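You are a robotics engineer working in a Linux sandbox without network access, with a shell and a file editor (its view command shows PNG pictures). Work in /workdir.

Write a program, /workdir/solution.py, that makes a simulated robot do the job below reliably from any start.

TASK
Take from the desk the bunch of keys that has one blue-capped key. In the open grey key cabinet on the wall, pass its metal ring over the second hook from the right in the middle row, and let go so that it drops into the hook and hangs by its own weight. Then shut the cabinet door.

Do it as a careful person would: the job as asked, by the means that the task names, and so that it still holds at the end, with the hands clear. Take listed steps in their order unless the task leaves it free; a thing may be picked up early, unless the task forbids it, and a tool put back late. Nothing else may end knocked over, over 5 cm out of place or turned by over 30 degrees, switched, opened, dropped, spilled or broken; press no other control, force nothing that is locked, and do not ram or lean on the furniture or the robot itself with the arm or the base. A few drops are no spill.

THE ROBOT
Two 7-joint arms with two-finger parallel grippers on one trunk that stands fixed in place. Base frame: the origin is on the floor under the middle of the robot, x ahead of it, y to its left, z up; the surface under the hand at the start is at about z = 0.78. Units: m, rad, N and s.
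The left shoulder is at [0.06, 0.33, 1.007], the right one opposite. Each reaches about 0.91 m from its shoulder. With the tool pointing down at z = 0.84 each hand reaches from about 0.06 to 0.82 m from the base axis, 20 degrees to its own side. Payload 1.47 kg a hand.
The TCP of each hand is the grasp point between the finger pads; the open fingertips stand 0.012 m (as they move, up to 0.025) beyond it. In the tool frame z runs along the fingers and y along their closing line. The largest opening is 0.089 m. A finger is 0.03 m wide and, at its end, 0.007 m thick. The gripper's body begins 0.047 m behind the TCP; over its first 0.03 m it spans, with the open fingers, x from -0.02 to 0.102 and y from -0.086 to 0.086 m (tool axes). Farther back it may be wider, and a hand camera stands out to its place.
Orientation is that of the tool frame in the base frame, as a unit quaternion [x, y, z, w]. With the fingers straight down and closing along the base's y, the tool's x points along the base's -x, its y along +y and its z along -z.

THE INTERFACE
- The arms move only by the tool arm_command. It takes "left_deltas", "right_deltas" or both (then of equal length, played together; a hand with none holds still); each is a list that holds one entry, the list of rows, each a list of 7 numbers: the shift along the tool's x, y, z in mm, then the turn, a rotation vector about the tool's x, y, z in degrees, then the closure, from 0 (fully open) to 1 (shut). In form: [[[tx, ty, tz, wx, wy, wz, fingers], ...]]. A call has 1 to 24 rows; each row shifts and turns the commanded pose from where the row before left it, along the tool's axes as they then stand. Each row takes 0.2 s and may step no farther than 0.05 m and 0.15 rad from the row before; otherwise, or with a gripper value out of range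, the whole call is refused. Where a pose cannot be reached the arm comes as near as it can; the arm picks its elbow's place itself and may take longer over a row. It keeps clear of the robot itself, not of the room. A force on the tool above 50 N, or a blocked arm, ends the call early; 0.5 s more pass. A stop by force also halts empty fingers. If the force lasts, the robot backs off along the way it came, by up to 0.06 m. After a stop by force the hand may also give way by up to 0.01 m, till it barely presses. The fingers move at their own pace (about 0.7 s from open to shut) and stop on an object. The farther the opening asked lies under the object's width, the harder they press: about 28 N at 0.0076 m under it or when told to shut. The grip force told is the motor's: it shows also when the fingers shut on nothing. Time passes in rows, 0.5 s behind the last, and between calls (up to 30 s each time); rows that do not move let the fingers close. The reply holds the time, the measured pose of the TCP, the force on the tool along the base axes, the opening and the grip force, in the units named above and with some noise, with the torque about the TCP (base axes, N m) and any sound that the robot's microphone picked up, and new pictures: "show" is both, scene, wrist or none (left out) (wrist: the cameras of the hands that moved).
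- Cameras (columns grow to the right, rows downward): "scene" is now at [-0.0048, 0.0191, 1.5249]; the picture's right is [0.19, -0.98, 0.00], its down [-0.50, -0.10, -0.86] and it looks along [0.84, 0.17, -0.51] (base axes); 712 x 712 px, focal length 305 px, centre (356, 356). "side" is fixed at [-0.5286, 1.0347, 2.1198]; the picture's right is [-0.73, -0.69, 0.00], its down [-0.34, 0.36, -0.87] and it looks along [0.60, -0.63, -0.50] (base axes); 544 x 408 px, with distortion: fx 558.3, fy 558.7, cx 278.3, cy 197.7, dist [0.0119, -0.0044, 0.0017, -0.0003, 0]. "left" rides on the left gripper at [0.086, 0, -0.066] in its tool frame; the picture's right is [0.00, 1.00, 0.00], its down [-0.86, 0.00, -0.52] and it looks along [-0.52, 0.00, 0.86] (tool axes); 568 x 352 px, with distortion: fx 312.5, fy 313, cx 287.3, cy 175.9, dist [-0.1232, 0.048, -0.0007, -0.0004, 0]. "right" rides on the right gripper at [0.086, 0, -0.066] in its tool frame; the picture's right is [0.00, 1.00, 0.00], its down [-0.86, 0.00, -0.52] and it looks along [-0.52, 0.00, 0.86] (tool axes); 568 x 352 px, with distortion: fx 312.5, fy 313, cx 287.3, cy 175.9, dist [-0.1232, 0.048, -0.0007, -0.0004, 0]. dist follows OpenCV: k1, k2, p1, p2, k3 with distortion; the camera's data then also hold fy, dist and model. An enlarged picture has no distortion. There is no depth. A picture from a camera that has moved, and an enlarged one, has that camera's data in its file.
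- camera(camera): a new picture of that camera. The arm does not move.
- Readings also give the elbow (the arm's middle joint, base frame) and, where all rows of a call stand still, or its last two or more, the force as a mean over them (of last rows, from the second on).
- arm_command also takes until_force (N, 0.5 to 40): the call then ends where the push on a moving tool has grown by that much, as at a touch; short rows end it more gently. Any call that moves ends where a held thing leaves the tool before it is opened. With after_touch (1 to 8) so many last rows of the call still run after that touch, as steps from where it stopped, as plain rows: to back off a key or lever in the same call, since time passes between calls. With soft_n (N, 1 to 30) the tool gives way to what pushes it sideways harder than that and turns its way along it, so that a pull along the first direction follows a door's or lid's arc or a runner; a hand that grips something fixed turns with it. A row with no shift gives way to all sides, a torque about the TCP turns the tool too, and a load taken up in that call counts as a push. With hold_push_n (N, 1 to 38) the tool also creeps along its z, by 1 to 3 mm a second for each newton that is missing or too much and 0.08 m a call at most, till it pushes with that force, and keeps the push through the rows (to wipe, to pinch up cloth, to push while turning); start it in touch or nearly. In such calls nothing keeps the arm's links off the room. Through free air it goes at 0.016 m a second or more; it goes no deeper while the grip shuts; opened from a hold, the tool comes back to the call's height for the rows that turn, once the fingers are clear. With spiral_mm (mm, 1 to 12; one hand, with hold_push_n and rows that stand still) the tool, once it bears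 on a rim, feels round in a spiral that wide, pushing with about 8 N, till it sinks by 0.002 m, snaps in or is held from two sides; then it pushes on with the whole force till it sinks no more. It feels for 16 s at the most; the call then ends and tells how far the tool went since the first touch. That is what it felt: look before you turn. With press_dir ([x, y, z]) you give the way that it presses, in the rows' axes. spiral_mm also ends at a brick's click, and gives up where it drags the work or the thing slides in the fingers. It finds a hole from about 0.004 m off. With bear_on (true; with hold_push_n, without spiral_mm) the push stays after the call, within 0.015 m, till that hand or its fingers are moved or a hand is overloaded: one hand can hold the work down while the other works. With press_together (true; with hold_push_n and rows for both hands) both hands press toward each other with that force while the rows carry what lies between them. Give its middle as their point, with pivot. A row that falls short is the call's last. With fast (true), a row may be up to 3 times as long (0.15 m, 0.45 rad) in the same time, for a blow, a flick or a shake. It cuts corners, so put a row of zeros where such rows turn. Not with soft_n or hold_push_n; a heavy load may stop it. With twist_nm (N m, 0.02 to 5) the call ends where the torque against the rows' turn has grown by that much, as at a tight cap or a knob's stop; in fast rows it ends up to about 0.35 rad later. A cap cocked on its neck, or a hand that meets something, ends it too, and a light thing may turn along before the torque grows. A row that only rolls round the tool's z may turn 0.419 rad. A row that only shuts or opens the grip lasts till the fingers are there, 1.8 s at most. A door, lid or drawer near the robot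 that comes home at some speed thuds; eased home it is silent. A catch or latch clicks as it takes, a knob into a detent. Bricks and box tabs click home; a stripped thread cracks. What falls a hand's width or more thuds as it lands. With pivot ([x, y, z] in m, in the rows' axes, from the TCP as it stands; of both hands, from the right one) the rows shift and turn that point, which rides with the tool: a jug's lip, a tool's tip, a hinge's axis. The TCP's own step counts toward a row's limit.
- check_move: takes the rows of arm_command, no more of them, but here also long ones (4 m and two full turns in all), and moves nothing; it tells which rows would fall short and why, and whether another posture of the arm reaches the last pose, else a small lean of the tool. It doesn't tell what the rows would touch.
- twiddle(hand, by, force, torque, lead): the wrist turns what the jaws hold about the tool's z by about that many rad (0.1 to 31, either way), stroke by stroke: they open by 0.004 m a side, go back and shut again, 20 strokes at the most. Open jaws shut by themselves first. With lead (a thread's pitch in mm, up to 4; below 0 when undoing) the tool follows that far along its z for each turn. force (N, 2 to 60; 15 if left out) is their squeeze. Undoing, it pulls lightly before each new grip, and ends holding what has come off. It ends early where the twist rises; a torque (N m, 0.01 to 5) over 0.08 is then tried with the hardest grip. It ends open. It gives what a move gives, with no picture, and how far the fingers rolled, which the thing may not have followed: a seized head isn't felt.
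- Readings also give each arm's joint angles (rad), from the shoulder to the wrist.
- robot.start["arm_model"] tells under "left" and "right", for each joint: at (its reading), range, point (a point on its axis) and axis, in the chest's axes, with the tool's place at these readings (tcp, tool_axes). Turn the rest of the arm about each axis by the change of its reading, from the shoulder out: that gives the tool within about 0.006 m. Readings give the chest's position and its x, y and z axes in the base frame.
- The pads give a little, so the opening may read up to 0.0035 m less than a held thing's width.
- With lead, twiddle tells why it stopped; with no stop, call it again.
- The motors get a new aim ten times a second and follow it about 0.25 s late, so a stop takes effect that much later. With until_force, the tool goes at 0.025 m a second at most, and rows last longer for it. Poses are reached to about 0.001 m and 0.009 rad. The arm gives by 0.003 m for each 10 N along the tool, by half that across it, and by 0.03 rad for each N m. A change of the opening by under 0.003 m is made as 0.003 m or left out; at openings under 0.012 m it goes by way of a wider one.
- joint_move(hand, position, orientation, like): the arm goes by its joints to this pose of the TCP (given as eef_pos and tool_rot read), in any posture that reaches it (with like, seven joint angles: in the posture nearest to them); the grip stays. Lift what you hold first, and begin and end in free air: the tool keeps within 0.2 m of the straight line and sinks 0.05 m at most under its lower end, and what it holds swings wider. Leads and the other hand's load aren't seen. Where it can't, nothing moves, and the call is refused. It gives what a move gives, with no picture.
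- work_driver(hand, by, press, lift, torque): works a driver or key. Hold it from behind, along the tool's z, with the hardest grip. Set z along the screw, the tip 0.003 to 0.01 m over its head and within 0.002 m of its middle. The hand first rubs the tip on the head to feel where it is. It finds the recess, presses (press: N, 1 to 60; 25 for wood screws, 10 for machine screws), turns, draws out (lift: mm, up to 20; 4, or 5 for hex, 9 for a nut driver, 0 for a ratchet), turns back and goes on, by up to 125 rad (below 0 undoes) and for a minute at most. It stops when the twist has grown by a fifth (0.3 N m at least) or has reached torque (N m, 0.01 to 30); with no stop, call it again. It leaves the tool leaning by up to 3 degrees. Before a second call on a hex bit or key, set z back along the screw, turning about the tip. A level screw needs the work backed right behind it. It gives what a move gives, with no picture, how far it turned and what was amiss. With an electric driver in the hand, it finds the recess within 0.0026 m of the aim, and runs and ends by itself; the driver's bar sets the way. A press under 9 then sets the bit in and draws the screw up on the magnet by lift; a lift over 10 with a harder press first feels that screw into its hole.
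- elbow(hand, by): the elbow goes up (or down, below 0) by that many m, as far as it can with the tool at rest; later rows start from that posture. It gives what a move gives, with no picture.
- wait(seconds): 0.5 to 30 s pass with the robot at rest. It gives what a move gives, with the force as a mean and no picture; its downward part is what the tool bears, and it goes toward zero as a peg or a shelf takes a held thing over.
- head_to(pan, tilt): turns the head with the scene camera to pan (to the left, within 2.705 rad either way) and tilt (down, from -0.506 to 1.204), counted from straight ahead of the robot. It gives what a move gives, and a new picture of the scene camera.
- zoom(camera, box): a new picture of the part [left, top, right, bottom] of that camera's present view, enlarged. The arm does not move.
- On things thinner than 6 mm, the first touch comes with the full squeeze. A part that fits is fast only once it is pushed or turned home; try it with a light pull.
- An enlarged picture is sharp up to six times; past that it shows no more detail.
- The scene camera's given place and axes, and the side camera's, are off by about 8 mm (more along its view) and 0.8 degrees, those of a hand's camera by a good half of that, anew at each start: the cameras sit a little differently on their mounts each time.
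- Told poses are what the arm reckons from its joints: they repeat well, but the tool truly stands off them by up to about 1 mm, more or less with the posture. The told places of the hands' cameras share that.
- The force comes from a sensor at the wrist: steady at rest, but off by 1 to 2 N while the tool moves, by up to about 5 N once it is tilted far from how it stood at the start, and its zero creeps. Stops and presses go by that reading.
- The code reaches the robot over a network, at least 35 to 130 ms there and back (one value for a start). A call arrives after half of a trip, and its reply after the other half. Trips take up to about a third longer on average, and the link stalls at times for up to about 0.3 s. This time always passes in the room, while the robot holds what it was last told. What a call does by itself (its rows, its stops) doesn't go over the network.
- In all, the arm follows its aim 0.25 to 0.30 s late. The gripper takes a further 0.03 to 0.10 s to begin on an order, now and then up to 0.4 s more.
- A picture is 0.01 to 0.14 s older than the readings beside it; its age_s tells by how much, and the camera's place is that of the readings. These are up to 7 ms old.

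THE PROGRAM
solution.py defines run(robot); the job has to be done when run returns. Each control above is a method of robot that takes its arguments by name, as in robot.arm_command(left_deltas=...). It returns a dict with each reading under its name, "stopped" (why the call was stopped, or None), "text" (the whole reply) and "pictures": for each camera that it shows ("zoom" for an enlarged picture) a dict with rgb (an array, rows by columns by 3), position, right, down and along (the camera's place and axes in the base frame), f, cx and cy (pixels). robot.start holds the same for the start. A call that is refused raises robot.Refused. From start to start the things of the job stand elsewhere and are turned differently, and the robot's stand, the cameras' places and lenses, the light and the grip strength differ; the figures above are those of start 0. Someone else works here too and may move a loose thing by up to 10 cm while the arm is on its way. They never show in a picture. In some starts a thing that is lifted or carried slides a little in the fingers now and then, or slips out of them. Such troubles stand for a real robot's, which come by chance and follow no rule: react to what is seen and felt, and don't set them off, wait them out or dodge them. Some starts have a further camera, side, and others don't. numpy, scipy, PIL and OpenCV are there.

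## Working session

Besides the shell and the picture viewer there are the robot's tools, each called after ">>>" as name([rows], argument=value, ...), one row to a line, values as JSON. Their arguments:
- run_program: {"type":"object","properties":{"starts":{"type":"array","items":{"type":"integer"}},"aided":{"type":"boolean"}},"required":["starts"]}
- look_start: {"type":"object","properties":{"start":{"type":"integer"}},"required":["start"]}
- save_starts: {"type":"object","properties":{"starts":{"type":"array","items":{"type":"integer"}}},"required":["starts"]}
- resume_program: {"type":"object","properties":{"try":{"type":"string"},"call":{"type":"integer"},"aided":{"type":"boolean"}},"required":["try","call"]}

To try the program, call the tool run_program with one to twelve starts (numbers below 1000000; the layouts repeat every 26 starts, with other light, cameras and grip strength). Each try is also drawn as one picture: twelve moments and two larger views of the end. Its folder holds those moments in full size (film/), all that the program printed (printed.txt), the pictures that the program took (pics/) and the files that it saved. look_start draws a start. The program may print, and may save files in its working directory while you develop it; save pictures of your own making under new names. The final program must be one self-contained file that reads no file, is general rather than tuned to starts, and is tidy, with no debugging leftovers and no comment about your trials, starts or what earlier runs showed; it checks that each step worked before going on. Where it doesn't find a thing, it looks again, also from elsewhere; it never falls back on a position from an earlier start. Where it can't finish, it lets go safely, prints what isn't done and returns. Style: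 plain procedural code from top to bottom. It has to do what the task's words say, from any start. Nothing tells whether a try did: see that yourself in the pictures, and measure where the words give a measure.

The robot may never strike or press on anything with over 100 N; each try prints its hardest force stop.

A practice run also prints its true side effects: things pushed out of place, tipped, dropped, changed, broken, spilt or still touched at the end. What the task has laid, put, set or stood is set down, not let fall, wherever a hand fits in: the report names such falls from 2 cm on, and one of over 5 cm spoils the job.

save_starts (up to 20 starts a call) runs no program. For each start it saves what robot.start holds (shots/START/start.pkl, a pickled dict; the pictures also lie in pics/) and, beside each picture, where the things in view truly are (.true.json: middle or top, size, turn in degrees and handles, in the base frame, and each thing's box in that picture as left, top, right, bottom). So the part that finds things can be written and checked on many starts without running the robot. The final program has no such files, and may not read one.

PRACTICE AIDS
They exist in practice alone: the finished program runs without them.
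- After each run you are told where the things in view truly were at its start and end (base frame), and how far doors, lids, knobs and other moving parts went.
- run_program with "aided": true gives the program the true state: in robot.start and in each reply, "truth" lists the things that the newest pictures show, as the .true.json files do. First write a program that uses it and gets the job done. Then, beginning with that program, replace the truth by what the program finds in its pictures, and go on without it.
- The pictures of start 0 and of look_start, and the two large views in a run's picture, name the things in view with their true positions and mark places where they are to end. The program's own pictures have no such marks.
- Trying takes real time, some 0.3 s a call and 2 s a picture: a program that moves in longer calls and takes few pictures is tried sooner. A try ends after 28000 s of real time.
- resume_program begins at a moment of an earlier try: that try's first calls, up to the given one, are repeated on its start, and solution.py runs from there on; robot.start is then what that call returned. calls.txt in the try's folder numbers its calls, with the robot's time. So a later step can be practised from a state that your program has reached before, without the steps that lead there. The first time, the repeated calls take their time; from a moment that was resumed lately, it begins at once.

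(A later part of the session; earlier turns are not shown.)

```bash
cd /workdir && head -75 runs/008_start2/printed.txt | cut -c1-220
```

```text
      [1] CASE 0.82/0.5 3.1s [ 778.5  -43.8 1390.3] rot [-0.1  0.4  1.8] ERR [12.5  9.2  2.3]
      [2] CAB 0.73/0.45 0.5s [ 777.6  -44.7 1388.9] rot [-0.2  0.1  0.6] ERR [11.6  8.3  0.9]
  3    6.6 glide<<genexpr><travel<park l [0.2596, 0.4597, 1.1197] F [-0.2, 0.1, 0.1] w 0.0155 q [ 1.3 -1.4 -0.5  2.1 -0.7  2.3 -2.4] 
      [5] KEYS 0.64/0.33 0.6s [259.8 -30.9 778.5] rot [  0.    0.1 -81.1] ERR [ 2.2  5.6 -1.1]
  6   11.7 glide<<genexpr><travel r [0.3203, -0.1003, 1.0497] F [0.0, 0.0, 0.0] w 0.0155 q [ 1.1 -0.5 -0.3  2.2 -0.2  1.4 -2.3] 
  7   14.0 swing<pick_up r [0.264, -0.0575, 0.9133] F [0.2, 0.0, -0.1] w 0.0155 q [ 0.3 -0.5  0.6  2.6  0.3  1.  -1.1] 
      [8] FINGERS 1.22/0.75 0.4s [264.2 -60.6 911.5] rot [-116.9 -136.7    0.2]
      [8] KEYS 0.49/0.33 0.5s [257.1 -34.9 780.4] rot [  1.    0.8 -82.1] ERR [-0.9  1.4  0.4]
  9   15.7 glide<pick_up r [0.2641, -0.0862, 0.8943] F [-0.1, 0.2, -0.4] w 0.0155 q [ 0.3 -0.5  0.6  2.7  0.3  0.9 -1.1] 
 10   19.1 glide<pick_up r [0.2641, -0.0864, 0.8264] F [-0.1, 0.0, 0.0] w 0.0155 q [ 0.3 -0.3  0.6  2.8  0.3  0.7 -1.1] 
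      [11] KEYS 0.08/0.33 0.1s
 12   20.5 glide<nudge<pick_up r [0.2641, -0.086, 0.9165] F [0.1, 0.3, -0.2] w 0.0155 q [ 0.3 -0.5  0.6  2.6  0.3  1.  -1.1] 
 13   21.6 swing<pick_up r [0.2609, -0.0616, 0.9142] F [-0.2, 0.3, -0.1] w 0.0155 q [ 0.3 -0.5  0.6  2.6  0.3  1.  -1. ] 
      [14] KEYS 0.59/0.33 0.9s [308.7 -60.1 780.5] rot [  1.5   0.3 -84.3] ERR [-1.2  1.1  0.5]
 15   23.3 swing<pick_up r [0.3117, -0.0866, 0.9149] F [0.1, -0.2, -0.3] w 0.0155 q [ 0.1 -0.4  0.7  2.5  0.3  1.  -1.2] 
      [16] KEYS 0.57/0.33 0.7s [308.6 -60.3 779.4] rot [  1.4  -0.6 -83.9] ERR [-1.2  1.  -0.3]
 17   24.8 glide<pick_up r [0.3131, -0.1122, 0.8932] F [-0.3, -0.4, 0.2] w 0.0155 q [ 0.1 -0.4  0.6  2.6  0.3  0.9 -1.2] 
 18   28.1 glide<pick_up r [0.3149, -0.1116, 0.8265] F [0.0, 0.0, -0.1] w 0.0155 q [ 0.  -0.3  0.7  2.7  0.3  0.6 -1.2] 
      [19] KEYS 0.60/0.33 0.1s [308.8 -60.7 780.8] rot [  1.6  -0.9 -83.9] ERR [-1.   0.6  1.1] inhand [-0.7 -1.6 21. ] [ 1.2  0.3 -0.1]
 20   29.3 glide<pinch<pick_up r [0.3137, -0.112, 0.8174] F [0.0, 0.1, -0.1] w 0.0155 q [ 0.  -0.2  0.7  2.7  0.2  0.6 -1.1] 
 21   32.1 glide<pinch<pick_up r [0.3146, -0.1121, 0.8055] F [-0.2, -0.2, 0.4] w 0.0155 q [ 0.  -0.2  0.7  2.7  0.2  0.6 -1.1] in row 11 (right hand): the force on the tool changed by as much as was asked; the
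      [22] KEYS 0.60/0.33 0.6s [308.4 -61.  780.6] rot [  0.2  -1.1 -84.1] ERR [-1.4  0.3  1.4] inhand [-0.1 -1.2 -0.7] [ 0.9 -0.5 -0.2]
 23   33.5 glide<nudge<pinch<pick_up r [0.3146, -0.1121, 0.8055] F [-0.2, 0.0, 0.1] w 0.0155 q [ 0.  -0.2  0.7  2.7  0.2  0.6 -1.1] 
 24   34.7 set_fingers<pinch<pick_up r [0.3146, -0.1121, 0.8055] F [0.0, 0.0, 0.0] w 0.0084 q [ 0.  -0.2  0.7  2.7  0.2  0.6 -1.1] 
 25   36.6 glide<nudge<pinch<pick_up r [0.3141, -0.1122, 0.8465] F [-0.2, 0.0, -0.3] w 0.0084 q [ 0.1 -0.3  0.7  2.7  0.3  0.7 -1.2] 
 26   37.8 glide<nudge r [0.314, -0.1127, 0.9358] F [0.1, 0.0, -0.7] w 0.0084 q [ 0.1 -0.5  0.6  2.5  0.3  1.1 -1.2] 
 27   40.2 swing r [0.3975, -0.0487, 0.9802] F [0.0, 0.2, -0.5] w 0.0084 q [-0.2 -0.2  0.8  2.1  0.1  1.1  0. ] 
 28   44.0 glide<hang r [0.6088, -0.0495, 1.3869] F [-0.3, 0.3, -0.4] w 0.0084 q [-0.9 -0.4  1.2  1.9  0.1 -0.1  0.3] 
      [29] CAB 0.39/0.22 0.9s [ 766.9  -51.8 1390.3] rot [ 0.3 -0.4  0.1] ERR [0.9 1.2 2.3]
      [29] KEYS 0.60/0.33 1.0s [ 633.9  -43.8 1437.9] rot [ 120.2   12.2 -123. ] inhand [-0.2 -1.2 -0.4] [ 1.1 -1.2 -0.7]
 30   46.7 glide<hang r [0.6953, -0.057, 1.3462] F [-0.2, 0.1, -0.1] w 0.0084 q [-1.6 -0.4  1.8  1.7 -0.  -0.2  0.4] 
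      [31] CAB 0.39/0.22 0.4s [ 766.   -51.9 1389.5] rot [ 0.1 -0.7  0. ] ERR [-0.   1.1  1.5]
      [31] KEYS 0.58/0.33 0.6s [ 720.6  -52.  1397.1] rot [ 120.6   12.5 -123.1] inhand [-0.4 -0.9 -0.2] [ 1.1 -1.  -0.8]
 32   49.0 glide<hang r [0.7187, -0.0561, 1.3433] F [0.0, -0.1, -0.4] w 0.0084 q [-1.8 -0.4  2.   1.6 -0.  -0.2  0.4] 
      [33] CAB 0.36/0.22 0.8s [ 765.8  -51.8 1389.3] rot [ 0.1 -0.7  0. ] ERR [-0.2  1.2  1.3]
      [33] KEYS 0.61/0.33 0.5s [ 743.8  -51.4 1394.6] rot [ 120.9   12.1 -123.2] inhand [-0.1 -0.8 -0.3] [ 0.8 -0.8 -0.7]
 34   52.9 glide<hang r [0.7418, -0.0563, 1.3353] F [-0.3, 0.3, -0.4] w 0.0084 q [-2.  -0.4  2.1  1.5 -0.1 -0.2  0.4] 
      [35] CAB 0.38/0.22 0.6s [ 765.5  -52.  1389.3] rot [-0.1 -0.7 -0.3] ERR [-0.5  1.   1.3]
      [35] KEYS 0.62/0.33 0.6s [ 766.1  -51.5 1386.8] rot [ 121.4   12.7 -121.7] inhand [-0.3 -0.4 -0.3] [ 0.6 -0.2 -0.6]
 36   56.4 glide<nudge<ring_on_hook<hang r [0.7414, -0.056, 1.3286] F [-0.5, 0.2, -0.2] w 0.0084 q [-2.  -0.5  2.1  1.5 -0.1 -0.2  0.4] in row 9 (right hand): the force on the tool changed by as much as was asked; the 
 37   57.2 glide<nudge<ring_on_hook<hang r [0.7424, -0.0566, 1.3318] F [-0.3, 0.2, -0.3] w 0.0084 q [-2.  -0.5  2.1  1.5 -0.1 -0.2  0.4] 
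 38   58.4 set_fingers<hang r [0.7414, -0.0562, 1.3317] F [-0.3, 0.2, 0.3] w 0.0149 q [-2.  -0.4  2.1  1.5 -0.1 -0.2  0.4] 
 39   60.9 glide<nudge<hang r [0.6784, -0.0702, 1.3317] F [-0.6, 0.1, 0.1] w 0.0149 q [-1.4 -0.4  1.7  1.8  0.  -0.3  0.3] 
      [41] KEYS 0.59/0.33 0.2s [ 767.3  -52.  1379.8] rot [ 122.2    3.4 -126.7]
 42   64.2 glide<nudge r [0.5975, -0.07, 1.3324] F [-0.1, 0.1, 0.4] w 0.0149 q [-0.8 -0.5  1.1  2.1  0.1 -0.3  0.3] 
 43   67.7 glide<<genexpr><travel r [0.3963, -0.0475, 0.9801] F [-0.1, 0.1, -0.2] w 0.0149 q [-0.2 -0.2  0.9  2.1  0.2  1.1  0.4] 
 44   71.3 glide<<genexpr><travel<park r [0.2625, -0.4614, 1.1216] F [-0.2, 0.2, 0.2] w 0.0149 q [-0.3 -0.8 -0.1  2.2 -0.1  1.7 -0.7] 
      [46] DOOR 0.92/0.45 2.8s [ 696.   176.5 1369.4] rot [ -0.3   0.2 -13.7] true 105.0
 47   76.2 set_fingers<push_door<shut_door r [0.2626, -0.4609, 1.1214] F [-0.3, 0.0, -0.1] w 0.0 q [-0.3 -0.8 -0.1  2.2 -0.1  1.7 -0.7] 
 48   80.3 swing<push_door<shut_door r [0.5004, -0.0716, 1.1741] F [-0.6, 0.2, 0.0] w 0.0 q [ 0.  -0.5  0.5  2.4 -1.7  0.3  2. ] 
 49   81.5 glide<push_door<shut_door r [0.571, -0.0918, 1.2344] F [-0.7, 0.0, 0.2] w 0.0 q [-0.  -0.3  0.4  2.1 -1.5  0.2  1.7] 
 50   83.9 glide<push_door<shut_door r [0.646, -0.1093, 1.2347] F [-0.6, 0.1, -0.1] w 0.0 q [-0.1 -0.1  0.4  1.9 -1.7  0.2  1.8] 
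 51   88.4 glide<press_home<shut_door r [0.7001, -0.1126, 1.234] F [-0.6, 0.4, -0.2] w 0.0 q [-0.1  0.1  0.4  1.7 -1.7  0.2  1.7] 
 52   89.2 glide<nudge<press_home<shut_door r [0.6939, -0.1127, 1.2335] F [-0.7, 0.0, -0.1] w 0.0 q [-0.1  0.1  0.4  1.7 -1.7  0.2  1.7] 
 53   90.5 glide<press_home<shut_door r [0.7008, -0.1114, 1.2347] F [-0.5, 0.3, 0.1] w 0.0 q [-0.1  0.1  0.4  1.7 -1.7  0.2  1.7] 
 54   91.3 glide<nudge<press_home<shut_door r [0.6945, -0.1113, 1.2336] F [-0.8, 0.2, 0.1] w 0.0 q [-0.1  0.1  0.4  1.7 -1.7  0.2  1.7] 
 55   92.3 glide<press_home<shut_door r [0.7009, -0.1123, 1.2361] F [-0.5, 0.2, -0.1] w 0.0 q [-0.1  0.1  0.4  1.7 -1.7  0.2  1.7] 
 56   93.3 glide<nudge<press_home<shut_door r [0.6948, -0.1122, 1.235] F [-0.5, 0.3, -0.1] w 0.0 q [-0.1  0.1  0.4  1.7 -1.7  0.2  1.7] 
 57   94.3 glide<press_home<shut_door r [0.6998, -0.1122, 1.2342] F [-0.5, 0.3, 0.0] w 0.0 q [-0.1  0.1  0.4  1.7 -1.7  0.2  1.7] 
 58   95.2 glide<nudge<press_home<shut_door r [0.6944, -0.1116, 1.2338] F [-0.4, 0.1, 0.2] w 0.0 q [-0.1  0.1  0.4  1.7 -1.7  0.2  1.7] 
 59   96.9 glide<nudge<shut_door r [0.5435, -0.1115, 1.2349] F [-0.4, 0.3, 0.1] w 0.0 q [-0.1 -0.5  0.4  2.2 -1.5  0.2  1.7] 
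 60  100.5 glide<<genexpr><travel<park r [0.2584, -0.4587, 1.1202] F [-0.4, 0.1, -0.1] w 0.0149 q [ 0.5 -1.  -0.5  2.2 -0.4  1.9  0. ] 
      [62] DOOR 0.92/0.45 4.2s [ 695.9  176.5 1369.4] rot [ -0.3   0.2 -13.9] true 105.0
      [64] DOOR 0.92/0.45 1.8s [ 695.   176.7 1369.4] rot [ -0.3   0.2 -13.7] true 105.0
 65  108.2 set_fingers<push_door<shut_door r [0.2591, -0.4587, 1.1207] F [-0.2, 0.0, -0.1] w 0.0 q [ 0.5 -1.  -0.5  2.2 -0.5  1.9  0. ] 
 66  111.3 swing<push_door<shut_door r [0.5002, -0.0711, 1.1736] F [-0.5, 0.2, 0.0] w 0.0 q [ 0.  -0.5  0.5  2.4 -1.6  0.3  2. ] 
 67  112.5 glide<push_door<shut_door r [0.5701, -0.0914, 1.2349] F [-0.5, -0.1, 0.1] w 0.0 q [-0.  -0.3  0.4  2.1 -1.5  0.2  1.7] 
 68  114.7 glide<push_door<shut_door r [0.6466, -0.1097, 1.2346] F [-0.4, 0.1, -0.1] w 0.0 q [-0.1 -0.1  0.4  1.9 -1.7  0.2  1.8] 
 69  119.0 glide<press_home<shut_door r [0.7002, -0.1114, 1.2352] F [-0.5, 0.1, 0.0] w 0.0 q [-0.1  0.1  0.4  1.7 -1.7  0.2  1.7] 
 70  119.9 glide<nudge<press_home<shut_door r [0.6935, -0.1115, 1.2342] F [-0.6, 0.0, 0.0] w 0.0 q [-0.1  0.1  0.4  1.7 -1.7  0.2  1.7] 
 71  121.2 glide<press_home<shut_door r [0.7003, -0.1125, 1.2353] F [-0.6, 0.0, 0.2] w 0.0 q [-0.1  0.1  0.4  1.7 -1.7  0.2  1.7] 
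 72  122.0 glide<nudge<press_home<shut_door r [0.6952, -0.1128, 1.2341] F [-0.5, -0.1, -0.2] w 0.0 q [-0.1  0.1  0.4  1.7 -1.7  0.2  1.7] 
 73  123.0 glide<press_home<shut_door r [0.6994, -0.1121, 1.2345] F [-0.6, -0.1, 0.0] w 0.0 q [-0.1  0.1  0.4  1.7 -1.7  0.2  1.7] 
 74  123.8 glide<nudge<press_home<shut_door r [0.6939, -0.1112, 1.2341] F [-0.5, 0.0, 0.1] w 0.0 q [-0.1  0.1  0.4  1.7 -1.7  0.2  1.8] 
 75  125.1 glide<press_home<shut_door r [0.7003, -0.1127, 1.2352] F [-0.6, 0.1, 0.0] w 0.0 q [-0.1  0.1  0.4  1.7 -1.7  0.2  1.7] 
```

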